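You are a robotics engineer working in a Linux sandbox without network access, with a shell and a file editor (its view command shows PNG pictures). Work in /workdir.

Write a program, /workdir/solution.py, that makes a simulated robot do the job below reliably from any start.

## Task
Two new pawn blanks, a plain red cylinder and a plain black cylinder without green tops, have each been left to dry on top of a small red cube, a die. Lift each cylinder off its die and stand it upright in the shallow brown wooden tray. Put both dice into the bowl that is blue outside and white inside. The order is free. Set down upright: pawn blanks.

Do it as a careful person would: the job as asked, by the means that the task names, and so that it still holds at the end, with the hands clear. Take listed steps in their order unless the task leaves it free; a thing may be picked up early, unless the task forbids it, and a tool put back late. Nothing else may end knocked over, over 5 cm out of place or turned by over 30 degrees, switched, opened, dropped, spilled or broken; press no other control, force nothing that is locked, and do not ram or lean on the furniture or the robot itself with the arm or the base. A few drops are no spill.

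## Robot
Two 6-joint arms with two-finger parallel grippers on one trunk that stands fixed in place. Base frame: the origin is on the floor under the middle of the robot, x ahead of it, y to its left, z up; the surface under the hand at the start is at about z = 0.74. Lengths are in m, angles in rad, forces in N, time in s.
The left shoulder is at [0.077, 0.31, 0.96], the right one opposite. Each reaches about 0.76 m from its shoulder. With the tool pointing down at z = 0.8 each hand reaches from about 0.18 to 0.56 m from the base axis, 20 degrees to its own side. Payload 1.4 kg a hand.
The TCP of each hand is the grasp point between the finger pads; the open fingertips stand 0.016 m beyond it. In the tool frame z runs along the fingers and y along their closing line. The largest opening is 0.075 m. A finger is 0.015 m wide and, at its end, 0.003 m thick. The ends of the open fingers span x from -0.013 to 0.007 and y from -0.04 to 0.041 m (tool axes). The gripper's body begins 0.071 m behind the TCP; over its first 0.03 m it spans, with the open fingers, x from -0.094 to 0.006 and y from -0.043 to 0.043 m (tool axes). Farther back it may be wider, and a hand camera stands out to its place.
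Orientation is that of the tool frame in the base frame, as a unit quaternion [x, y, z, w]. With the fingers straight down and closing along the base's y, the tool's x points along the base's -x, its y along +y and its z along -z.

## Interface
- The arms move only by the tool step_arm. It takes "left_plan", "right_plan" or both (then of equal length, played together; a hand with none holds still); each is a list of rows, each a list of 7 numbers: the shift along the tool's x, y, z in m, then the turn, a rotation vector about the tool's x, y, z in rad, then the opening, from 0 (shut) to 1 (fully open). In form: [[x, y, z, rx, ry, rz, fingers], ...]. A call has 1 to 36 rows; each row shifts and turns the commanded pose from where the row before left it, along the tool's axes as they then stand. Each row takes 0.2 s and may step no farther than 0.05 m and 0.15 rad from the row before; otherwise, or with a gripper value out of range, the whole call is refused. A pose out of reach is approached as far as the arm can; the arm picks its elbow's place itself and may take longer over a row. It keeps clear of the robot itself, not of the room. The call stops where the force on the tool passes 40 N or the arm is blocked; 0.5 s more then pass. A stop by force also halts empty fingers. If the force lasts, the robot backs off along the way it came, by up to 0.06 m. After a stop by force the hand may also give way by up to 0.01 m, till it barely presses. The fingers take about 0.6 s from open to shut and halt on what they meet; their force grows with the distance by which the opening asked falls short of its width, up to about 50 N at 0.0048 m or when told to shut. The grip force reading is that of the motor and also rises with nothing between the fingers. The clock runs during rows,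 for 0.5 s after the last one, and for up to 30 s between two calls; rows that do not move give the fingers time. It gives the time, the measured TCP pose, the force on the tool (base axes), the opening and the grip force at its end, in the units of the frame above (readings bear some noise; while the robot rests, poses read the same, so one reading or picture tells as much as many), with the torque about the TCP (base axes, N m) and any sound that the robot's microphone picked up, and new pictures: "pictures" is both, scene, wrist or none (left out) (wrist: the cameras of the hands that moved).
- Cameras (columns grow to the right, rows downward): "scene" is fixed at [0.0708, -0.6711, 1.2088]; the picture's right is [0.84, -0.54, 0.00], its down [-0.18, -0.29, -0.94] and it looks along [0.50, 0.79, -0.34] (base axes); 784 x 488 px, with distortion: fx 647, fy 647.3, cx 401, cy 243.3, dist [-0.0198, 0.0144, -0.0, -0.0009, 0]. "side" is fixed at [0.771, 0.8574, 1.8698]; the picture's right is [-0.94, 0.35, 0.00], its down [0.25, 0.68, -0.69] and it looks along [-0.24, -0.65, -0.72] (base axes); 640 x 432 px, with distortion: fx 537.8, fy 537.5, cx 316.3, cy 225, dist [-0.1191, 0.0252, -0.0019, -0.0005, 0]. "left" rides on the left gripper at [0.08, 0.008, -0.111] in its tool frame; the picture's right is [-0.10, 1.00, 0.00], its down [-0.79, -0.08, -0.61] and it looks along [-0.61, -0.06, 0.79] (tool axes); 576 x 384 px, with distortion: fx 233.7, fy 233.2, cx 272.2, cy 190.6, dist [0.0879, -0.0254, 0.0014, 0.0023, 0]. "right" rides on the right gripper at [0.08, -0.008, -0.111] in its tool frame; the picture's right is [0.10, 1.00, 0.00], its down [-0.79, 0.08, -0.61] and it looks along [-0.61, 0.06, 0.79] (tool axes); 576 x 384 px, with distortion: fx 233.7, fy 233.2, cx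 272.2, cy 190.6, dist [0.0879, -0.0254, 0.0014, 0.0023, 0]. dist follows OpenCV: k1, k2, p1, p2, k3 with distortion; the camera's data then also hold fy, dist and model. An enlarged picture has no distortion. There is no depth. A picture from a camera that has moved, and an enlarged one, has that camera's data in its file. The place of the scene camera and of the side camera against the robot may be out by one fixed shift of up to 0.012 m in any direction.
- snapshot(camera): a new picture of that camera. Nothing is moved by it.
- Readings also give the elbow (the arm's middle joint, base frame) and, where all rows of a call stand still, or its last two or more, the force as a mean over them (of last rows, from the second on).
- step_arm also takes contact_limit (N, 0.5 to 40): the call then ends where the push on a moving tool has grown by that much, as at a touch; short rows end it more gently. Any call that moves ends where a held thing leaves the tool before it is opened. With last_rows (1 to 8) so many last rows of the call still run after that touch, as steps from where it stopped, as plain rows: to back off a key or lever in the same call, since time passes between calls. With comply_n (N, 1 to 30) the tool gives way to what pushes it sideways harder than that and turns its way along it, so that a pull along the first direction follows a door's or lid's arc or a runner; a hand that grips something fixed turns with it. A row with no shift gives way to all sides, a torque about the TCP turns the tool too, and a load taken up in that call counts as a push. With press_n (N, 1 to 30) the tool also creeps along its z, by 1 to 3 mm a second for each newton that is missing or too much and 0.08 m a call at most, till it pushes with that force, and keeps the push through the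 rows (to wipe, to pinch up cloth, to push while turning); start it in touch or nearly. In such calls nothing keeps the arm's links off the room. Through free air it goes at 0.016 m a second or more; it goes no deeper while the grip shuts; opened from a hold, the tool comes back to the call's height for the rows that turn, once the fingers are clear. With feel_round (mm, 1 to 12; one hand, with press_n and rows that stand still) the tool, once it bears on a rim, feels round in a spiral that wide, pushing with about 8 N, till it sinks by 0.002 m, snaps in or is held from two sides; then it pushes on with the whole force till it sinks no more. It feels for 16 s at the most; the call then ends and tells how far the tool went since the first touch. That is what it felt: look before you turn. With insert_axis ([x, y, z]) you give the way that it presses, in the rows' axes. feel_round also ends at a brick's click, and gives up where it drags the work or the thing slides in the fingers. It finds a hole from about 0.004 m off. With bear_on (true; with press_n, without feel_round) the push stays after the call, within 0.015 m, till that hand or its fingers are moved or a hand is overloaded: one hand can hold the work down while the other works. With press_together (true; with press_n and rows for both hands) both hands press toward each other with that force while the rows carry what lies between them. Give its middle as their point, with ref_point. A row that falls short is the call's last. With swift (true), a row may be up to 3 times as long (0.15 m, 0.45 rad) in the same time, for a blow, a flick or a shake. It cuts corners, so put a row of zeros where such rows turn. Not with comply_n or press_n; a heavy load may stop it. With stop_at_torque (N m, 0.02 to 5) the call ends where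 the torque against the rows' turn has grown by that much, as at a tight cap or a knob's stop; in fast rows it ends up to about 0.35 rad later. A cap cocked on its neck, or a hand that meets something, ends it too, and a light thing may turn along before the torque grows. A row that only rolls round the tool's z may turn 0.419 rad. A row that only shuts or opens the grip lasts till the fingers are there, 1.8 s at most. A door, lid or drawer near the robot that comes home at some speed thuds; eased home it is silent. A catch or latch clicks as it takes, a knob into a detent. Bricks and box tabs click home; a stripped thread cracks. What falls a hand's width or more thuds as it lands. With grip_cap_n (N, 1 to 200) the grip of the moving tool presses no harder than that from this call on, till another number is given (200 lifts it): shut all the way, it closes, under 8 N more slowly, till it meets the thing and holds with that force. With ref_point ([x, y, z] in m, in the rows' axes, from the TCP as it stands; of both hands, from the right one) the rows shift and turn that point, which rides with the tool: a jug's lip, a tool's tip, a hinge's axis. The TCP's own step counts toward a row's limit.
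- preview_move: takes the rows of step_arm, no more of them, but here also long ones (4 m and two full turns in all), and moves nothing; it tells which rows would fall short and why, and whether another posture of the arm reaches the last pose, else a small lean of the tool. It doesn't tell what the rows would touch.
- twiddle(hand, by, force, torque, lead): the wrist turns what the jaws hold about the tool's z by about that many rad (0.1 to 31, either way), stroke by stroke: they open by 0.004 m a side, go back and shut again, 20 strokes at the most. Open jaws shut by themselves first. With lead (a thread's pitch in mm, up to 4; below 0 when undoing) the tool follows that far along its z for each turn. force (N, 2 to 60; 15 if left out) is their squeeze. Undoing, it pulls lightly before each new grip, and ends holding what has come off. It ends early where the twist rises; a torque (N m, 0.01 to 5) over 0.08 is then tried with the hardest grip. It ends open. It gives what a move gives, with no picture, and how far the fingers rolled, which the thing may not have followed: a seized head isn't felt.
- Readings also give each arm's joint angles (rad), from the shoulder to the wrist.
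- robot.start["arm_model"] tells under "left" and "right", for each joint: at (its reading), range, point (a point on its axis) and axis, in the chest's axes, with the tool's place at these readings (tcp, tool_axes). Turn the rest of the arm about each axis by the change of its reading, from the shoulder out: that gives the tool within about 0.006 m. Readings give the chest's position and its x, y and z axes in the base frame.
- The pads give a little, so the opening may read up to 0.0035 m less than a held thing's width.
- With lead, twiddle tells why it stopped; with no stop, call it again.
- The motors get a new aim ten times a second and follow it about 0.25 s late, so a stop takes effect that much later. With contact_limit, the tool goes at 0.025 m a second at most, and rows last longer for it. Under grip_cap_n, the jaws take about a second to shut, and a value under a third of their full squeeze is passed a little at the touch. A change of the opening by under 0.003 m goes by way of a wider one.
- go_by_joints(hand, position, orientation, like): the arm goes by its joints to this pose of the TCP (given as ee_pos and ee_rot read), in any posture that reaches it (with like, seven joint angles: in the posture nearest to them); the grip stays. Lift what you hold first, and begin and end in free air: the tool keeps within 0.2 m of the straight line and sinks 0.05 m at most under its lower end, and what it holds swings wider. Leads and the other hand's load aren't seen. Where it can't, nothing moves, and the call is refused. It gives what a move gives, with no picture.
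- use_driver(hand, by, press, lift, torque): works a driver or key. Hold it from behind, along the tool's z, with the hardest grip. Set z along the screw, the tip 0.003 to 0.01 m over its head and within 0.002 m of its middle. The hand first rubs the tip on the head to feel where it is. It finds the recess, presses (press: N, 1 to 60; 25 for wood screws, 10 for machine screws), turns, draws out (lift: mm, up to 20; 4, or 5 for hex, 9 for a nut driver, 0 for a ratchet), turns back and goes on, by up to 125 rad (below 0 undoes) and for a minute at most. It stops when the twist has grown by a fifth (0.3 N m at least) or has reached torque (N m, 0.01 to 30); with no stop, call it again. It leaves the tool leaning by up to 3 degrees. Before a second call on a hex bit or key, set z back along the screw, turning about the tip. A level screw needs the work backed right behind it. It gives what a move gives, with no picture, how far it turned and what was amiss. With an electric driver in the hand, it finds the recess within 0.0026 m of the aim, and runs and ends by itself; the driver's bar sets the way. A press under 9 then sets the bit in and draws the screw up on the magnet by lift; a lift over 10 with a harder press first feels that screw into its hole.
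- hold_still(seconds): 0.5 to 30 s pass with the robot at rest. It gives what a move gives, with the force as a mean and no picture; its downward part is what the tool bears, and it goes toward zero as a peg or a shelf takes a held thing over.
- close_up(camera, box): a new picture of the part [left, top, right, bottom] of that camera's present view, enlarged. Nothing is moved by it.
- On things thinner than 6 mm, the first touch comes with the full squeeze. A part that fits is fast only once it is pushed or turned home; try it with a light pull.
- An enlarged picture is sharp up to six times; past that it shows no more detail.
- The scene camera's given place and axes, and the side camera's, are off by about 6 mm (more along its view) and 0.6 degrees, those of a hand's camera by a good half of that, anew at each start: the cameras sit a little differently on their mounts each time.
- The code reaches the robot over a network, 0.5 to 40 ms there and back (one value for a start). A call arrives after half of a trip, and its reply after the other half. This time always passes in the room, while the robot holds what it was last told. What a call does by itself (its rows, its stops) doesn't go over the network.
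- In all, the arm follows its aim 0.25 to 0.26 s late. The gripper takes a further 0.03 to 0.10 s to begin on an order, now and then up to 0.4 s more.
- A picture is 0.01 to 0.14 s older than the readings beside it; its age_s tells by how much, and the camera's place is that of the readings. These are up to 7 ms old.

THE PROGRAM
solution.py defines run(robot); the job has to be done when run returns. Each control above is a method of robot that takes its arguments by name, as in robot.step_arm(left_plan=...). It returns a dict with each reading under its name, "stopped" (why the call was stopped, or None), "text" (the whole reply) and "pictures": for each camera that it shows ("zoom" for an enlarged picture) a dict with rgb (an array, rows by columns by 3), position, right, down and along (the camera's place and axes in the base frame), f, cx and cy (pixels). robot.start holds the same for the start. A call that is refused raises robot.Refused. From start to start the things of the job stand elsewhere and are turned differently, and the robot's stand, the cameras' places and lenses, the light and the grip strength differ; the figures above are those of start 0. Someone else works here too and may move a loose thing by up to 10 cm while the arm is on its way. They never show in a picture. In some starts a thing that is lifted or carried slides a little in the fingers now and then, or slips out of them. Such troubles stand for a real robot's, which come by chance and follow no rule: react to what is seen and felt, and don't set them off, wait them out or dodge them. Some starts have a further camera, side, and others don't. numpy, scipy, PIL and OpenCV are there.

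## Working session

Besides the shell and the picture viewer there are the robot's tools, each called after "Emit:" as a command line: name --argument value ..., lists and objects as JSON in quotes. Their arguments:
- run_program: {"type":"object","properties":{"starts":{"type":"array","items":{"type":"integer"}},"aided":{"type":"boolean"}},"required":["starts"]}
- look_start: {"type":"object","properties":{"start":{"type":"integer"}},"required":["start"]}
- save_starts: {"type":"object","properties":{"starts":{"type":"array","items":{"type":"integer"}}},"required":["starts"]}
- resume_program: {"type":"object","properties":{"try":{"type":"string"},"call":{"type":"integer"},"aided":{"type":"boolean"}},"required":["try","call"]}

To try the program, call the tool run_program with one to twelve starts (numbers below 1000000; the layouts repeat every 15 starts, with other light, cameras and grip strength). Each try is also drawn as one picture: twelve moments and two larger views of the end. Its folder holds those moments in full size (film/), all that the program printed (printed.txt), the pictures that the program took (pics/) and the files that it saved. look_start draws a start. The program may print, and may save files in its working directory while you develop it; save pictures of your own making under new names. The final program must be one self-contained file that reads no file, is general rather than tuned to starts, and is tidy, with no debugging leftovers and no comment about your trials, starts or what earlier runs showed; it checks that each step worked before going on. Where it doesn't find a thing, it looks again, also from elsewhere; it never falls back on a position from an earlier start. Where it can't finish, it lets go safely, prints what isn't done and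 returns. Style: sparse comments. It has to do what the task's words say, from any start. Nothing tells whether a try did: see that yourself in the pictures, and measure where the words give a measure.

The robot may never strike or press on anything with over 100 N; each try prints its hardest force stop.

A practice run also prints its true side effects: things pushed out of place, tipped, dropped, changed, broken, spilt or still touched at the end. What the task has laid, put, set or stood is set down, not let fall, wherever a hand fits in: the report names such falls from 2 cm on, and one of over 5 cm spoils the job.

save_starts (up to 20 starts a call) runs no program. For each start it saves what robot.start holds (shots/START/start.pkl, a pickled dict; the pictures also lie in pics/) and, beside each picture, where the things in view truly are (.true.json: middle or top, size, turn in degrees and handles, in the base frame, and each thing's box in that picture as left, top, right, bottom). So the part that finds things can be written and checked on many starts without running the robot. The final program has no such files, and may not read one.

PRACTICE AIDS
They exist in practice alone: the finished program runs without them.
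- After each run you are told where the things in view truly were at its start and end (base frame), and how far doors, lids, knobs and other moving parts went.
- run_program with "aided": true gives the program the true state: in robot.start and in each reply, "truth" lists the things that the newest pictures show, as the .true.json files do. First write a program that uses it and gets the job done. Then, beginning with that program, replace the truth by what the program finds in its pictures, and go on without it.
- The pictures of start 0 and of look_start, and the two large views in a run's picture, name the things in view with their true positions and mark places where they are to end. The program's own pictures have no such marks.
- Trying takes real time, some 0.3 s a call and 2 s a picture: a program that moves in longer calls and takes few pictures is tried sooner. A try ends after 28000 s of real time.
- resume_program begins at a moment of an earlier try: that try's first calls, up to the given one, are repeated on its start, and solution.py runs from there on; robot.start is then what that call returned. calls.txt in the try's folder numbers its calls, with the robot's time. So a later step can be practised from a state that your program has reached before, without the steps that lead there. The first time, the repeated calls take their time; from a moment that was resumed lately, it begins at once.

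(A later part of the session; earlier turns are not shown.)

Emit:
run_program --starts '[100,101,102,103,104,105,106,107,108,109,110,111]'

```text
start 100: the program ran to its end; ended at 126 s after 143 calls; force stops 0; side effects: none; picture: runs/024_start100/film.png
truly, at the start (base frame, m): pawn blank middle [0.43, 0.15, 0.771], turned -90.0 degrees; piece tray top [0.541, 0.193, 0.745], turned -62.0 degrees; pawn blank middle [0.43, 0.0, 0.771], turned -90.0 degrees; dice middle [0.43, 0.15, 0.748], turned -90.0 degrees; bowl middle [0.537, -0.003, 0.774], turned 6.0 degrees; dice middle [0.43, 0.0, 0.748], turned -90.0 degrees; piece tray middle [0.541, 0.193, 0.751], turned -62.0 degrees
truly, at the end (base frame, m): pawn blank middle [0.561, 0.164, 0.76], turned -97.0 degrees; piece tray top [0.541, 0.193, 0.745], turned -62.0 degrees; pawn blank middle [0.536, 0.21, 0.76], turned -92.0 degrees; dice middle [0.548, -0.009, 0.756], turned -123.0 degrees; bowl middle [0.537, -0.003, 0.774], turned 6.0 degrees; dice middle [0.526, 0.005, 0.756], turned -122.0 degrees; work light switch middle [0.542, -0.44, 0.769], turned to 10.0 degrees (shut -10.0, open 10.0); adapter plug middle [0.62, -0.44, 0.788], turned 90.0 degrees; kitchen scale tare button middle [0.559, -0.31, 0.759], slid to -0.0 (shut 0.0, open 0.002); chess rook middle [0.655, 0.598, 0.795], turned -91.0 degrees; piece tray middle [0.541, 0.193, 0.751], turned -62.0 degrees; chess pawn middle [0.654, 0.629, 0.793], turned -98.0 degrees
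truly, parts that move: work light switch turns from -10 (shut) to 10 (open) degrees: 10 at the start, 10 to 10 on the way, 10 at the end; kitchen scale tare button slides from 0 (shut) to 2 (open) mm: -0 at the start, -0 to -0 on the way, -0 at the end; clock start key slides from 0 (shut) to 2 (open) mm: -0 at the start, -0 to -0 on the way, -0 at the end; clock minutes key slides from 0 (shut) to 2 (open) mm: -0 at the start, -0 to -0 on the way, -0 at the end; clock clear key slides from 0 (shut) to 2 (open) mm: -0 at the start, -0 to -0 on the way, -0 at the end; clock rocker turns from -6 (shut) to 6 (open) degrees: 6 at the start, 6 to 6 on the way, 6 at the end; clock battery lid turns from 0 (shut) to 110 (open) degrees: -0 at the start, -0 to -0 on the way, -0 at the end; top desk pedestal drawer slides from 0 (shut) to 455 (open) mm: 0 at the start, 0 to 0 on the way, 0 at the end
Both pawn blanks stand in the tray and both dice lie in the bowl.

start 101: the program ran to its end; ended at 149 s after 145 calls; force stops 0; side effects: none; picture: runs/024_start101/film.png
truly, at the start (base frame, m): pawn blank middle [0.38, 0.05, 0.771], turned -90.0 degrees; piece tray top [0.624, 0.063, 0.745], turned 63.0 degrees; pawn blank middle [0.38, -0.1, 0.771], turned -90.0 degrees; dice middle [0.38, 0.05, 0.748], turned -90.0 degrees; bowl middle [0.495, -0.142, 0.774], turned -14.0 degrees; dice middle [0.38, -0.1, 0.748], turned -90.0 degrees; kitchen scale tare button middle [0.509, -0.41, 0.759], slid to -0.0 (shut 0.0, open 0.002); piece tray middle [0.624, 0.063, 0.751], turned 63.0 degrees; kitchen scale middle [0.595, -0.355, 0.749], turned -90.0 degrees
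truly, at the end (base frame, m): pawn blank middle [0.615, 0.034, 0.76], turned -93.0 degrees; piece tray top [0.624, 0.063, 0.745], turned 63.0 degrees; pawn blank middle [0.641, 0.088, 0.76], turned -59.0 degrees; dice middle [0.512, -0.158, 0.756], turned -122.0 degrees; bowl middle [0.495, -0.142, 0.774], turned -14.0 degrees; dice middle [0.49, -0.134, 0.756], turned -46.0 degrees; work light switch middle [0.492, -0.54, 0.769], turned to 10.0 degrees (shut -10.0, open 10.0); kitchen scale tare button middle [0.509, -0.41, 0.759], slid to -0.0 (shut 0.0, open 0.002); adapter plug middle [0.57, -0.54, 0.788], turned 90.0 degrees; chess rook middle [0.605, 0.498, 0.795], turned -91.0 degrees; chess knight middle [0.632, 0.497, 0.798], turned -60.0 degrees; kitchen scale middle [0.595, -0.355, 0.749], turned -90.0 degrees; chess bishop middle [0.657, 0.5, 0.798], turned -4.0 degrees; chess pawn middle [0.601, 0.67, 0.793], turned -52.0 degrees; chess rook middle [0.596, 0.698, 0.795], turned -90.0 degrees; chess king middle [0.685, 0.499, 0.803], turned -48.0 degrees
truly, parts that move: kitchen scale tare button slides from 0 (shut) to 2 (open) mm: -0 at the start, -0 to -0 on the way, -0 at the end; work light switch turns from -10 (shut) to 10 (open) degrees: 10 at the start, 10 to 10 on the way, 10 at the end; clock start key slides from 0 (shut) to 2 (open) mm: -0 at the start, -0 to -0 on the way, -0 at the end; clock minutes key slides from 0 (shut) to 2 (open) mm: -0 at the start, -0 to -0 on the way, -0 at the end; clock clear key slides from 0 (shut) to 2 (open) mm: -0 at the start, -0 to -0 on the way, -0 at the end; clock rocker turns from -6 (shut) to 6 (open) degrees: 6 at the start, 6 to 6 on the way, 6 at the end; clock battery lid turns from 0 (shut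) to 110 (open) degrees: -0 at the start, -0 to -0 on the way, -0 at the end
Both pawn blanks stand in the tray and both dice lie in the bowl.

start 102: the program ran to its end; ended at 140 s after 133 calls; force stops 0; side effects: none; picture: runs/024_start102/film.png
truly, at the start (base frame, m): pawn blank middle [0.48, 0.1, 0.771], turned -90.0 degrees; piece tray top [0.674, 0.148, 0.745], turned 43.0 degrees; pawn blank middle [0.48, -0.05, 0.771], turned -90.0 degrees; dice middle [0.48, 0.1, 0.748], turned -90.0 degrees; bowl middle [0.658, -0.094, 0.774], turned 27.0 degrees; dice middle [0.48, -0.05, 0.748], turned -90.0 degrees
truly, at the end (base frame, m): pawn blank middle [0.669, 0.137, 0.76], turned -79.0 degrees; piece tray top [0.674, 0.148, 0.745], turned 43.0 degrees; pawn blank middle [0.696, 0.175, 0.76], turned -90.0 degrees; dice middle [0.674, -0.09, 0.756], turned -162.0 degrees; bowl middle [0.658, -0.094, 0.774], turned 27.0 degrees; dice middle [0.667, -0.075, 0.756], turned 48.0 degrees; work light switch middle [0.592, -0.49, 0.769], turned to 10.0 degrees (shut -10.0, open 10.0); adapter plug middle [0.67, -0.49, 0.788], turned 90.0 degrees
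truly, parts that move: work light switch turns from -10 (shut) to 10 (open) degrees: 10 at the start, 10 to 10 on the way, 10 at the end; kitchen scale tare button slides from 0 (shut) to 2 (open) mm: -0 at the start, -0 to -0 on the way, -0 at the end; clock start key slides from 0 (shut) to 2 (open) mm: -0 at the start, -0 to -0 on the way, -0 at the end; clock minutes key slides from 0 (shut) to 2 (open) mm: -0 at the start, -0 to -0 on the way, -0 at the end; clock clear key slides from 0 (shut) to 2 (open) mm: -0 at the start, -0 to -0 on the way, -0 at the end; clock rocker turns from -6 (shut) to 6 (open) degrees: 6 at the start, 6 to 6 on the way, 6 at the end; clock battery lid turns from 0 (shut) to 110 (open) degrees: -0 at the start, -0 to -0 on the way, -0 at the end; top desk pedestal drawer slides from 0 (shut) to 455 (open) mm: 0 at the start, 0 to 0 on the way, 0 at the end
Both pawn blanks stand in the tray and both dice lie in the bowl.

start 103: the program ran to its end; ended at 142 s after 140 calls; force stops 0; side effects: none; picture: runs/024_start103/film.png
truly, at the start (base frame, m): pawn blank middle [0.43, 0.1, 0.771], turned -90.0 degrees; piece tray top [0.652, 0.131, 0.745], turned 19.0 degrees; pawn blank middle [0.43, -0.05, 0.771], turned -90.0 degrees; dice middle [0.43, 0.1, 0.748], turned -90.0 degrees; bowl middle [0.612, -0.059, 0.774], turned -8.0 degrees; dice middle [0.43, -0.05, 0.748], turned -90.0 degrees; piece tray middle [0.652, 0.131, 0.751], turned 19.0 degrees
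truly, at the end (base frame, m): pawn blank middle [0.627, 0.119, 0.76], turned -64.0 degrees; piece tray top [0.653, 0.131, 0.745], turned 19.0 degrees; pawn blank middle [0.688, 0.141, 0.76], turned -46.0 degrees; dice middle [0.617, -0.056, 0.756], turned -155.0 degrees; bowl middle [0.612, -0.059, 0.774], turned -8.0 degrees; dice middle [0.63, -0.046, 0.756], turned 114.0 degrees; work light switch middle [0.542, -0.49, 0.769], turned to 10.0 degrees (shut -10.0, open 10.0); kitchen scale tare button middle [0.559, -0.36, 0.759], slid to -0.0 (shut 0.0, open 0.002); adapter plug middle [0.62, -0.49, 0.788], turned 90.0 degrees; chess rook middle [0.655, 0.548, 0.795], turned -91.0 degrees; chess pawn middle [0.654, 0.579, 0.793], turned -98.0 degrees; chess knight middle [0.682, 0.547, 0.798], turned -60.0 degrees; chess pawn middle [0.678, 0.578, 0.793], turned -140.0 degrees
truly, parts that move: work light switch turns from -10 (shut) to 10 (open) degrees: 10 at the start, 10 to 10 on the way, 10 at the end; kitchen scale tare button slides from 0 (shut) to 2 (open) mm: -0 at the start, -0 to -0 on the way, -0 at the end; clock start key slides from 0 (shut) to 2 (open) mm: -0 at the start, -0 to -0 on the way, -0 at the end; clock minutes key slides from 0 (shut) to 2 (open) mm: -0 at the start, -0 to -0 on the way, -0 at the end; clock clear key slides from 0 (shut) to 2 (open) mm: -0 at the start, -0 to -0 on the way, -0 at the end; clock rocker turns from -6 (shut) to 6 (open) degrees: 6 at the start, 6 to 6 on the way, 6 at the end; clock battery lid turns from 0 (shut) to 110 (open) degrees: -0 at the start, -0 to -0 on the way, -0 at the end; top desk pedestal drawer slides from 0 (shut) to 455 (open) mm: 0 at the start, 0 to 0 on the way, 0 at the end
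Both pawn blanks stand in the tray and both dice lie in the bowl.

start 104: the program ran to its end; ended at 131 s after 142 calls; force stops 0; side effects: none; picture: runs/024_start104/film.png
truly, at the start (base frame, m): pawn blank middle [0.43, 0.05, 0.771], turned -90.0 degrees; piece tray top [0.535, 0.054, 0.745], turned 106.0 degrees; pawn blank middle [0.43, -0.1, 0.771], turned -90.0 degrees; dice middle [0.43, 0.05, 0.748], turned -90.0 degrees; bowl middle [0.562, -0.158, 0.774], turned 64.0 degrees; dice middle [0.43, -0.1, 0.748], turned -90.0 degrees; kitchen scale tare button middle [0.559, -0.41, 0.759], slid to -0.0 (shut 0.0, open 0.002); piece tray middle [0.535, 0.054, 0.751], turned 106.0 degrees; kitchen scale middle [0.645, -0.355, 0.749], turned -90.0 degrees; chess rook middle [0.655, 0.498, 0.795], turned -91.0 degrees; chess pawn middle [0.654, 0.529, 0.793], turned -98.0 degrees
truly, at the end (base frame, m): pawn blank middle [0.546, 0.024, 0.76], turned -101.0 degrees; piece tray top [0.535, 0.054, 0.745], turned 106.0 degrees; pawn blank middle [0.533, 0.087, 0.76], turned -94.0 degrees; dice middle [0.547, -0.162, 0.756], turned -74.0 degrees; bowl middle [0.562, -0.158, 0.774], turned 64.0 degrees; dice middle [0.568, -0.158, 0.756], turned -74.0 degrees; work light switch middle [0.542, -0.54, 0.769], turned to 10.0 degrees (shut -10.0, open 10.0); kitchen scale tare button middle [0.559, -0.41, 0.759], slid to -0.0 (shut 0.0, open 0.002); adapter plug middle [0.62, -0.54, 0.788], turned 90.0 degrees; chess rook middle [0.655, 0.498, 0.795], turned -91.0 degrees; chess pawn middle [0.654, 0.529, 0.793], turned -98.0 degrees; chess knight middle [0.682, 0.497, 0.798], turned -60.0 degrees; kitchen scale middle [0.645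, -0.355, 0.749], turned -90.0 degrees
truly, parts that move: kitchen scale tare button slides from 0 (shut) to 2 (open) mm: -0 at the start, -0 to -0 on the way, -0 at the end; work light switch turns from -10 (shut) to 10 (open) degrees: 10 at the start, 10 to 10 on the way, 10 at the end; clock start key slides from 0 (shut) to 2 (open) mm: -0 at the start, -0 to -0 on the way, -0 at the end; clock minutes key slides from 0 (shut) to 2 (open) mm: -0 at the start, -0 to -0 on the way, -0 at the end; clock clear key slides from 0 (shut) to 2 (open) mm: -0 at the start, -0 to -0 on the way, -0 at the end; clock rocker turns from -6 (shut) to 6 (open) degrees: 6 at the start, 6 to 6 on the way, 6 at the end; clock battery lid turns from 0 (shut) to 110 (open) degrees: -0 at the start, -0 to -0 on the way, -0 at the end
Both pawn blanks stand in the tray and both dice lie in the bowl.

start 105: the program ran to its end; ended at 144 s after 152 calls; force stops 0; side effects: none; picture: runs/024_start105/film.png
truly, at the start (base frame, m): pawn blank middle [0.43, 0.05, 0.771], turned -90.0 degrees; piece tray top [0.586, 0.088, 0.745], turned 41.0 degrees; pawn blank middle [0.43, -0.1, 0.771], turned -90.0 degrees; dice middle [0.43, 0.05, 0.748], turned -90.0 degrees; bowl middle [0.623, -0.167, 0.774], turned 15.0 degrees; dice middle [0.43, -0.1, 0.748], turned -90.0 degrees; kitchen scale tare button middle [0.559, -0.41, 0.759], slid to -0.0 (shut 0.0, open 0.002); chess rook middle [0.655, 0.498, 0.795], turned -91.0 degrees; chess pawn middle [0.654, 0.529, 0.793], turned -98.0 degrees
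truly, at the end (base frame, m): pawn blank middle [0.617, 0.107, 0.76], turned -60.0 degrees; piece tray top [0.586, 0.088, 0.745], turned 41.0 degrees; pawn blank middle [0.569, 0.073, 0.76], turned -82.0 degrees; dice middle [0.606, -0.171, 0.756], turned -76.0 degrees; bowl middle [0.623, -0.167, 0.774], turned 15.0 degrees; dice middle [0.632, -0.164, 0.756], turned -75.0 degrees; work light switch middle [0.542, -0.54, 0.769], turned to 10.0 degrees (shut -10.0, open 10.0); kitchen scale tare button middle [0.559, -0.41, 0.759], slid to -0.0 (shut 0.0, open 0.002); adapter plug middle [0.62, -0.54, 0.788], turned 90.0 degrees; chess rook middle [0.655, 0.498, 0.795], turned -91.0 degrees; chess pawn middle [0.654, 0.529, 0.793], turned -98.0 degrees; chess knight middle [0.682, 0.497, 0.798], turned -60.0 degrees; kitchen scale middle [0.645, -0.355, 0.749], turned -90.0 degrees
truly, parts that move: kitchen scale tare button slides from 0 (shut) to 2 (open) mm: -0 at the start, -0 to -0 on the way, -0 at the end; work light switch turns from -10 (shut) to 10 (open) degrees: 10 at the start, 10 to 10 on the way, 10 at the end; clock start key slides from 0 (shut) to 2 (open) mm: -0 at the start, -0 to -0 on the way, -0 at the end; clock minutes key slides from 0 (shut) to 2 (open) mm: -0 at the start, -0 to -0 on the way, -0 at the end; clock clear key slides from 0 (shut) to 2 (open) mm: -0 at the start, -0 to -0 on the way, -0 at the end; clock rocker turns from -6 (shut) to 6 (open) degrees: 6 at the start, 6 to 6 on the way, 6 at the end; clock battery lid turns from 0 (shut) to 110 (open) degrees: -0 at the start, -0 to -0 on the way, -0 at the end; top desk pedestal drawer slides from 0 (shut) to 455 (open) mm: 0 at the start, 0 to 0 on the way, 0 at the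 end
Trying again: the die is not where it was.
Both pawn blanks stand in the tray and both dice lie in the bowl.

start 106: the program ran to its end; ended at 150 s after 146 calls; force stops 0; side effects: none; picture: runs/024_start106/film.png
truly, at the start (base frame, m): pawn blank middle [0.38, 0.1, 0.771], turned -90.0 degrees; piece tray top [0.518, 0.158, 0.745], turned 137.0 degrees; pawn blank middle [0.38, -0.05, 0.771], turned -90.0 degrees; dice middle [0.38, 0.1, 0.748], turned -90.0 degrees; bowl middle [0.51, -0.065, 0.774], turned -8.0 degrees; dice middle [0.38, -0.05, 0.748], turned -90.0 degrees; piece tray middle [0.518, 0.158, 0.751], turned 137.0 degrees; kitchen scale tare button middle [0.509, -0.36, 0.759], slid to -0.0 (shut 0.0, open 0.002)
truly, at the end (base frame, m): pawn blank middle [0.497, 0.179, 0.76], turned -88.0 degrees; piece tray top [0.518, 0.158, 0.745], turned 137.0 degrees; pawn blank middle [0.547, 0.135, 0.76], turned -74.0 degrees; dice middle [0.529, -0.079, 0.756], turned -116.0 degrees; bowl middle [0.51, -0.065, 0.774], turned -8.0 degrees; dice middle [0.5, -0.057, 0.756], turned -41.0 degrees; work light switch middle [0.492, -0.49, 0.769], turned to 10.0 degrees (shut -10.0, open 10.0); kitchen scale tare button middle [0.509, -0.36, 0.759], slid to -0.0 (shut 0.0, open 0.002); adapter plug middle [0.57, -0.49, 0.788], turned 90.0 degrees; chess rook middle [0.605, 0.548, 0.795], turned -91.0 degrees; chess pawn middle [0.604, 0.579, 0.793], turned -98.0 degrees; chess knight middle [0.632, 0.547, 0.798], turned -60.0 degrees; chess pawn middle [0.628, 0.578, 0.793], turned -140.0 degrees; kitchen scale middle [0.595, -0.305, 0.749], turned -90.0 degrees; chess bishop middle [0.657, 0.55, 0.798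], turned -4.0 degrees; chess pawn middle [0.657, 0.579, 0.793], turned -35.0 degrees
truly, parts that move: kitchen scale tare button slides from 0 (shut) to 2 (open) mm: -0 at the start, -0 to -0 on the way, -0 at the end; work light switch turns from -10 (shut) to 10 (open) degrees: 10 at the start, 10 to 10 on the way, 10 at the end; clock start key slides from 0 (shut) to 2 (open) mm: -0 at the start, -0 to -0 on the way, -0 at the end; clock minutes key slides from 0 (shut) to 2 (open) mm: -0 at the start, -0 to -0 on the way, -0 at the end; clock clear key slides from 0 (shut) to 2 (open) mm: -0 at the start, -0 to -0 on the way, -0 at the end; clock rocker turns from -6 (shut) to 6 (open) degrees: 6 at the start, 6 to 6 on the way, 6 at the end; clock battery lid turns from 0 (shut) to 110 (open) degrees: -0 at the start, -0 to -0 on the way, -0 at the end
Both pawn blanks stand in the tray and both dice lie in the bowl.

start 107: the program ran to its end; ended at 153 s after 147 calls; force stops 0; side effects: none; picture: runs/024_start107/film.png
truly, at the start (base frame, m): pawn blank middle [0.38, 0.1, 0.771], turned -90.0 degrees; piece tray top [0.518, 0.123, 0.745], turned 95.0 degrees; pawn blank middle [0.38, -0.05, 0.771], turned -90.0 degrees; dice middle [0.38, 0.1, 0.748], turned -90.0 degrees; bowl middle [0.606, -0.121, 0.774], turned -174.0 degrees; dice middle [0.38, -0.05, 0.748], turned -90.0 degrees; piece tray middle [0.518, 0.123, 0.751], turned 95.0 degrees; kitchen scale tare button middle [0.509, -0.36, 0.759], slid to -0.0 (shut 0.0, open 0.002); kitchen scale middle [0.595, -0.305, 0.749], turned -90.0 degrees
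truly, at the end (base frame, m): pawn blank middle [0.515, 0.152, 0.76], turned -121.0 degrees; piece tray top [0.518, 0.123, 0.745], turned 95.0 degrees; pawn blank middle [0.524, 0.112, 0.76], turned -86.0 degrees; dice middle [0.611, -0.118, 0.756], turned -160.0 degrees; bowl middle [0.606, -0.121, 0.774], turned -174.0 degrees; dice middle [0.586, -0.129, 0.756], turned -70.0 degrees; work light switch middle [0.492, -0.49, 0.769], turned to 10.0 degrees (shut -10.0, open 10.0); kitchen scale tare button middle [0.509, -0.36, 0.759], slid to -0.0 (shut 0.0, open 0.002); adapter plug middle [0.57, -0.49, 0.788], turned 90.0 degrees; chess rook middle [0.605, 0.548, 0.795], turned -91.0 degrees; chess pawn middle [0.604, 0.579, 0.793], turned -98.0 degrees; chess knight middle [0.632, 0.547, 0.798], turned -60.0 degrees; chess pawn middle [0.628, 0.578, 0.793], turned -140.0 degrees; kitchen scale middle [0.595, -0.305, 0.749], turned -90.0 degrees; chess bishop middle [0.657, 0.55, 0.798], turned -4.0 degrees; chess pawn middle [0.657, 0.579, 0.793], turned -35.0 degrees
truly, parts that move: kitchen scale tare button slides from 0 (shut) to 2 (open) mm: -0 at the start, -0 to -0 on the way, -0 at the end; work light switch turns from -10 (shut) to 10 (open) degrees: 10 at the start, 10 to 10 on the way, 10 at the end; clock start key slides from 0 (shut) to 2 (open) mm: -0 at the start, -0 to -0 on the way, -0 at the end; clock minutes key slides from 0 (shut) to 2 (open) mm: -0 at the start, -0 to -0 on the way, -0 at the end; clock clear key slides from 0 (shut) to 2 (open) mm: -0 at the start, -0 to -0 on the way, -0 at the end; clock rocker turns from -6 (shut) to 6 (open) degrees: 6 at the start, 6 to 6 on the way, 6 at the end; clock battery lid turns from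 0 (shut) to 110 (open) degrees: -0 at the start, -0 to -0 on the way, -0 at the end
Both pawn blanks stand in the tray and both dice lie in the bowl.

start 108: the program ran to its end; ended at 131 s after 136 calls; force stops 0; side effects: none; picture: runs/024_start108/film.png
truly, at the start (base frame, m): pawn blank middle [0.43, 0.05, 0.771], turned -90.0 degrees; piece tray top [0.623, 0.118, 0.745], turned -173.0 degrees; pawn blank middle [0.43, -0.1, 0.771], turned -90.0 degrees; dice middle [0.43, 0.05, 0.748], turned -90.0 degrees; bowl middle [0.576, -0.149, 0.774], turned 59.0 degrees; dice middle [0.43, -0.1, 0.748], turned -90.0 degrees; chess rook middle [0.655, 0.498, 0.795], turned -91.0 degrees; chess pawn middle [0.654, 0.529, 0.793], turned -98.0 degrees; kitchen scale tare button middle [0.559, -0.41, 0.759], slid to -0.0 (shut 0.0, open 0.002)
truly, at the end (base frame, m): pawn blank middle [0.661, 0.119, 0.76], turned -73.0 degrees; piece tray top [0.623, 0.118, 0.745], turned -173.0 degrees; pawn blank middle [0.598, 0.114, 0.76], turned -47.0 degrees; dice middle [0.585, -0.146, 0.756], turned -163.0 degrees; bowl middle [0.576, -0.149, 0.774], turned 59.0 degrees; dice middle [0.559, -0.153, 0.756], turned -73.0 degrees; work light switch middle [0.542, -0.54, 0.769], turned to 10.0 degrees (shut -10.0, open 10.0); kitchen scale tare button middle [0.559, -0.41, 0.759], slid to -0.0 (shut 0.0, open 0.002); adapter plug middle [0.62, -0.54, 0.788], turned 90.0 degrees; chess rook middle [0.655, 0.498, 0.795], turned -91.0 degrees; chess pawn middle [0.654, 0.529, 0.793], turned -98.0 degrees; chess knight middle [0.682, 0.497, 0.798], turned -60.0 degrees; chess pawn middle [0.678, 0.528, 0.793], turned -140.0 degrees; kitchen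 scale middle [0.645, -0.355, 0.749], turned -90.0 degrees
truly, parts that move: kitchen scale tare button slides from 0 (shut) to 2 (open) mm: -0 at the start, -0 to -0 on the way, -0 at the end; work light switch turns from -10 (shut) to 10 (open) degrees: 10 at the start, 10 to 10 on the way, 10 at the end; clock start key slides from 0 (shut) to 2 (open) mm: -0 at the start, -0 to -0 on the way, -0 at the end; clock minutes key slides from 0 (shut) to 2 (open) mm: -0 at the start, -0 to -0 on the way, -0 at the end; clock clear key slides from 0 (shut) to 2 (open) mm: -0 at the start, -0 to -0 on the way, -0 at the end; clock rocker turns from -6 (shut) to 6 (open) degrees: 6 at the start, 6 to 6 on the way, 6 at the end; clock battery lid turns from 0 (shut) to 110 (open) degrees: -0 at the start, -0 to -0 on the way, -0 at the end; top desk pedestal drawer slides from 0 (shut) to 455 (open) mm: 0 at the start, 0 to 0 on the way, 0 at the end
Both pawn blanks stand in the tray and both dice lie in the bowl.

start 109: the program ran to its end; ended at 129 s after 135 calls; force stops 0; side effects: none; picture: runs/024_start109/film.png
truly, at the start (base frame, m): pawn blank middle [0.48, 0.05, 0.771], turned -90.0 degrees; piece tray top [0.59, 0.086, 0.745], turned -125.0 degrees; pawn blank middle [0.48, -0.1, 0.771], turned -90.0 degrees; dice middle [0.48, 0.05, 0.748], turned -90.0 degrees; bowl middle [0.646, -0.115, 0.774], turned 168.0 degrees; dice middle [0.48, -0.1, 0.748], turned -90.0 degrees
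truly, at the end (base frame, m): pawn blank middle [0.614, 0.11, 0.76], turned -93.0 degrees; piece tray top [0.59, 0.086, 0.745], turned -125.0 degrees; pawn blank middle [0.576, 0.061, 0.76], turned -86.0 degrees; dice middle [0.656, -0.111, 0.756], turned -71.0 degrees; bowl middle [0.646, -0.115, 0.774], turned 168.0 degrees; dice middle [0.63, -0.121, 0.756], turned -71.0 degrees; work light switch middle [0.592, -0.54, 0.769], turned to 10.0 degrees (shut -10.0, open 10.0); kitchen scale tare button middle [0.609, -0.41, 0.759], slid to -0.0 (shut 0.0, open 0.002); adapter plug middle [0.67, -0.54, 0.788], turned 90.0 degrees
truly, parts that move: work light switch turns from -10 (shut) to 10 (open) degrees: 10 at the start, 10 to 10 on the way, 10 at the end; kitchen scale tare button slides from 0 (shut) to 2 (open) mm: -0 at the start, -0 to -0 on the way, -0 at the end; clock start key slides from 0 (shut) to 2 (open) mm: -0 at the start, -0 to -0 on the way, -0 at the end; clock minutes key slides from 0 (shut) to 2 (open) mm: -0 at the start, -0 to -0 on the way, -0 at the end; clock clear key slides from 0 (shut) to 2 (open) mm: -0 at the start, -0 to -0 on the way, -0 at the end; clock rocker turns from -6 (shut) to 6 (open) degrees: 6 at the start, 6 to 6 on the way, 6 at the end; clock battery lid turns from 0 (shut) to 110 (open) degrees: -0 at the start, -0 to -0 on the way, -0 at the end; top desk pedestal drawer slides from 0 (shut) to 455 (open) mm: 0 at the start, 0 to 0 on the way, 0 at the end
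Both pawn blanks stand in the tray and both dice lie in the bowl.

start 110: the program ran to its end; ended at 127 s after 135 calls; force stops 0; side effects: none; picture: runs/024_start110/film.png
truly, at the start (base frame, m): pawn blank middle [0.43, 0.05, 0.771], turned -90.0 degrees; piece tray top [0.573, 0.096, 0.745], turned 7.0 degrees; pawn blank middle [0.43, -0.1, 0.771], turned -90.0 degrees; dice middle [0.43, 0.05, 0.748], turned -90.0 degrees; bowl middle [0.58, -0.059, 0.774], turned -5.0 degrees; dice middle [0.43, -0.1, 0.748], turned -90.0 degrees; piece tray middle [0.573, 0.096, 0.751], turned 7.0 degrees; chess rook middle [0.654, 0.498, 0.795], turned -91.0 degrees; chess pawn middle [0.654, 0.529, 0.793], turned -98.0 degrees
truly, at the end (base frame, m): pawn blank middle [0.608, 0.099, 0.76], turned -76.0 degrees; piece tray top [0.573, 0.096, 0.745], turned 7.0 degrees; pawn blank middle [0.546, 0.093, 0.76], turned -51.0 degrees; dice middle [0.6, -0.075, 0.756], turned -132.0 degrees; bowl middle [0.58, -0.059, 0.774], turned -5.0 degrees; dice middle [0.578, -0.052, 0.756], turned -46.0 degrees; work light switch middle [0.542, -0.54, 0.769], turned to 10.0 degrees (shut -10.0, open 10.0); kitchen scale tare button middle [0.559, -0.41, 0.759], slid to -0.0 (shut 0.0, open 0.002); adapter plug middle [0.62, -0.54, 0.788], turned 90.0 degrees; chess rook middle [0.654, 0.498, 0.795], turned -91.0 degrees; chess pawn middle [0.654, 0.529, 0.793], turned -98.0 degrees; kitchen scale middle [0.645, -0.355, 0.749], turned -90.0 degrees; chess knight middle [0.682, 0.497, 0.798], turned -60.0 degrees; chess pawn middle [0.678, 0.529, 0.793], turned -140.0 degrees
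truly, parts that move: work light switch turns from -10 (shut) to 10 (open) degrees: 10 at the start, 10 to 10 on the way, 10 at the end; kitchen scale tare button slides from 0 (shut) to 2 (open) mm: -0 at the start, -0 to -0 on the way, -0 at the end; clock start key slides from 0 (shut) to 2 (open) mm: -0 at the start, -0 to -0 on the way, -0 at the end; clock minutes key slides from 0 (shut) to 2 (open) mm: -0 at the start, -0 to -0 on the way, -0 at the end; clock clear key slides from 0 (shut) to 2 (open) mm: -0 at the start, -0 to -0 on the way, -0 at the end; clock rocker turns from -6 (shut) to 6 (open) degrees: 6 at the start, 6 to 6 on the way, 6 at the end; clock battery lid turns from 0 (shut) to 110 (open) degrees: -0 at the start, -0 to -0 on the way, -0 at the end; top desk pedestal drawer slides from 0 (shut) to 455 (open) mm: 0 at the start, 0 to 0 on the way, 0 at the end
Both pawn blanks stand in the tray and both dice lie in the bowl.

start 111: the program ran to its end; ended at 148 s after 141 calls; force stops 0; side effects: none; picture: runs/024_start111/film.png
truly, at the start (base frame, m): pawn blank middle [0.48, 0.1, 0.771], turned -90.0 degrees; piece tray top [0.731, 0.132, 0.745], turned 91.0 degrees; pawn blank middle [0.48, -0.05, 0.771], turned -90.0 degrees; dice middle [0.48, 0.1, 0.748], turned -90.0 degrees; bowl middle [0.649, -0.081, 0.774], turned -173.0 degrees; dice middle [0.48, -0.05, 0.748], turned -90.0 degrees
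truly, at the end (base frame, m): pawn blank middle [0.724, 0.163, 0.76], turned -61.0 degrees; piece tray top [0.732, 0.132, 0.745], turned 91.0 degrees; pawn blank middle [0.725, 0.116, 0.76], turned -66.0 degrees; dice middle [0.659, -0.075, 0.756], turned -153.0 degrees; bowl middle [0.649, -0.081, 0.774], turned -173.0 degrees; dice middle [0.678, -0.09, 0.759], turned -120.0 degrees; work light switch middle [0.592, -0.49, 0.769], turned to 10.0 degrees (shut -10.0, open 10.0); kitchen scale tare button middle [0.609, -0.36, 0.759], slid to -0.0 (shut 0.0, open 0.002); adapter plug middle [0.67, -0.49, 0.788], turned 90.0 degrees
truly, parts that move: work light switch turns from -10 (shut) to 10 (open) degrees: 10 at the start, 10 to 10 on the way, 10 at the end; kitchen scale tare button slides from 0 (shut) to 2 (open) mm: -0 at the start, -0 to -0 on the way, -0 at the end; clock start key slides from 0 (shut) to 2 (open) mm: -0 at the start, -0 to -0 on the way, -0 at the end; clock minutes key slides from 0 (shut) to 2 (open) mm: -0 at the start, -0 to -0 on the way, -0 at the end; clock clear key slides from 0 (shut) to 2 (open) mm: -0 at the start, -0 to -0 on the way, -0 at the end; clock rocker turns from -6 (shut) to 6 (open) degrees: 6 at the start, 6 to 6 on the way, 6 at the end; clock battery lid turns from 0 (shut) to 110 (open) degrees: -0 at the start, -0 to -0 on the way, -0 at the end; top desk pedestal drawer slides from 0 (shut) to 455 (open) mm: 0 at the start, 0 to 0 on the way, 0 at the end
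Both pawn blanks stand in the tray and both dice lie in the bowl.
```

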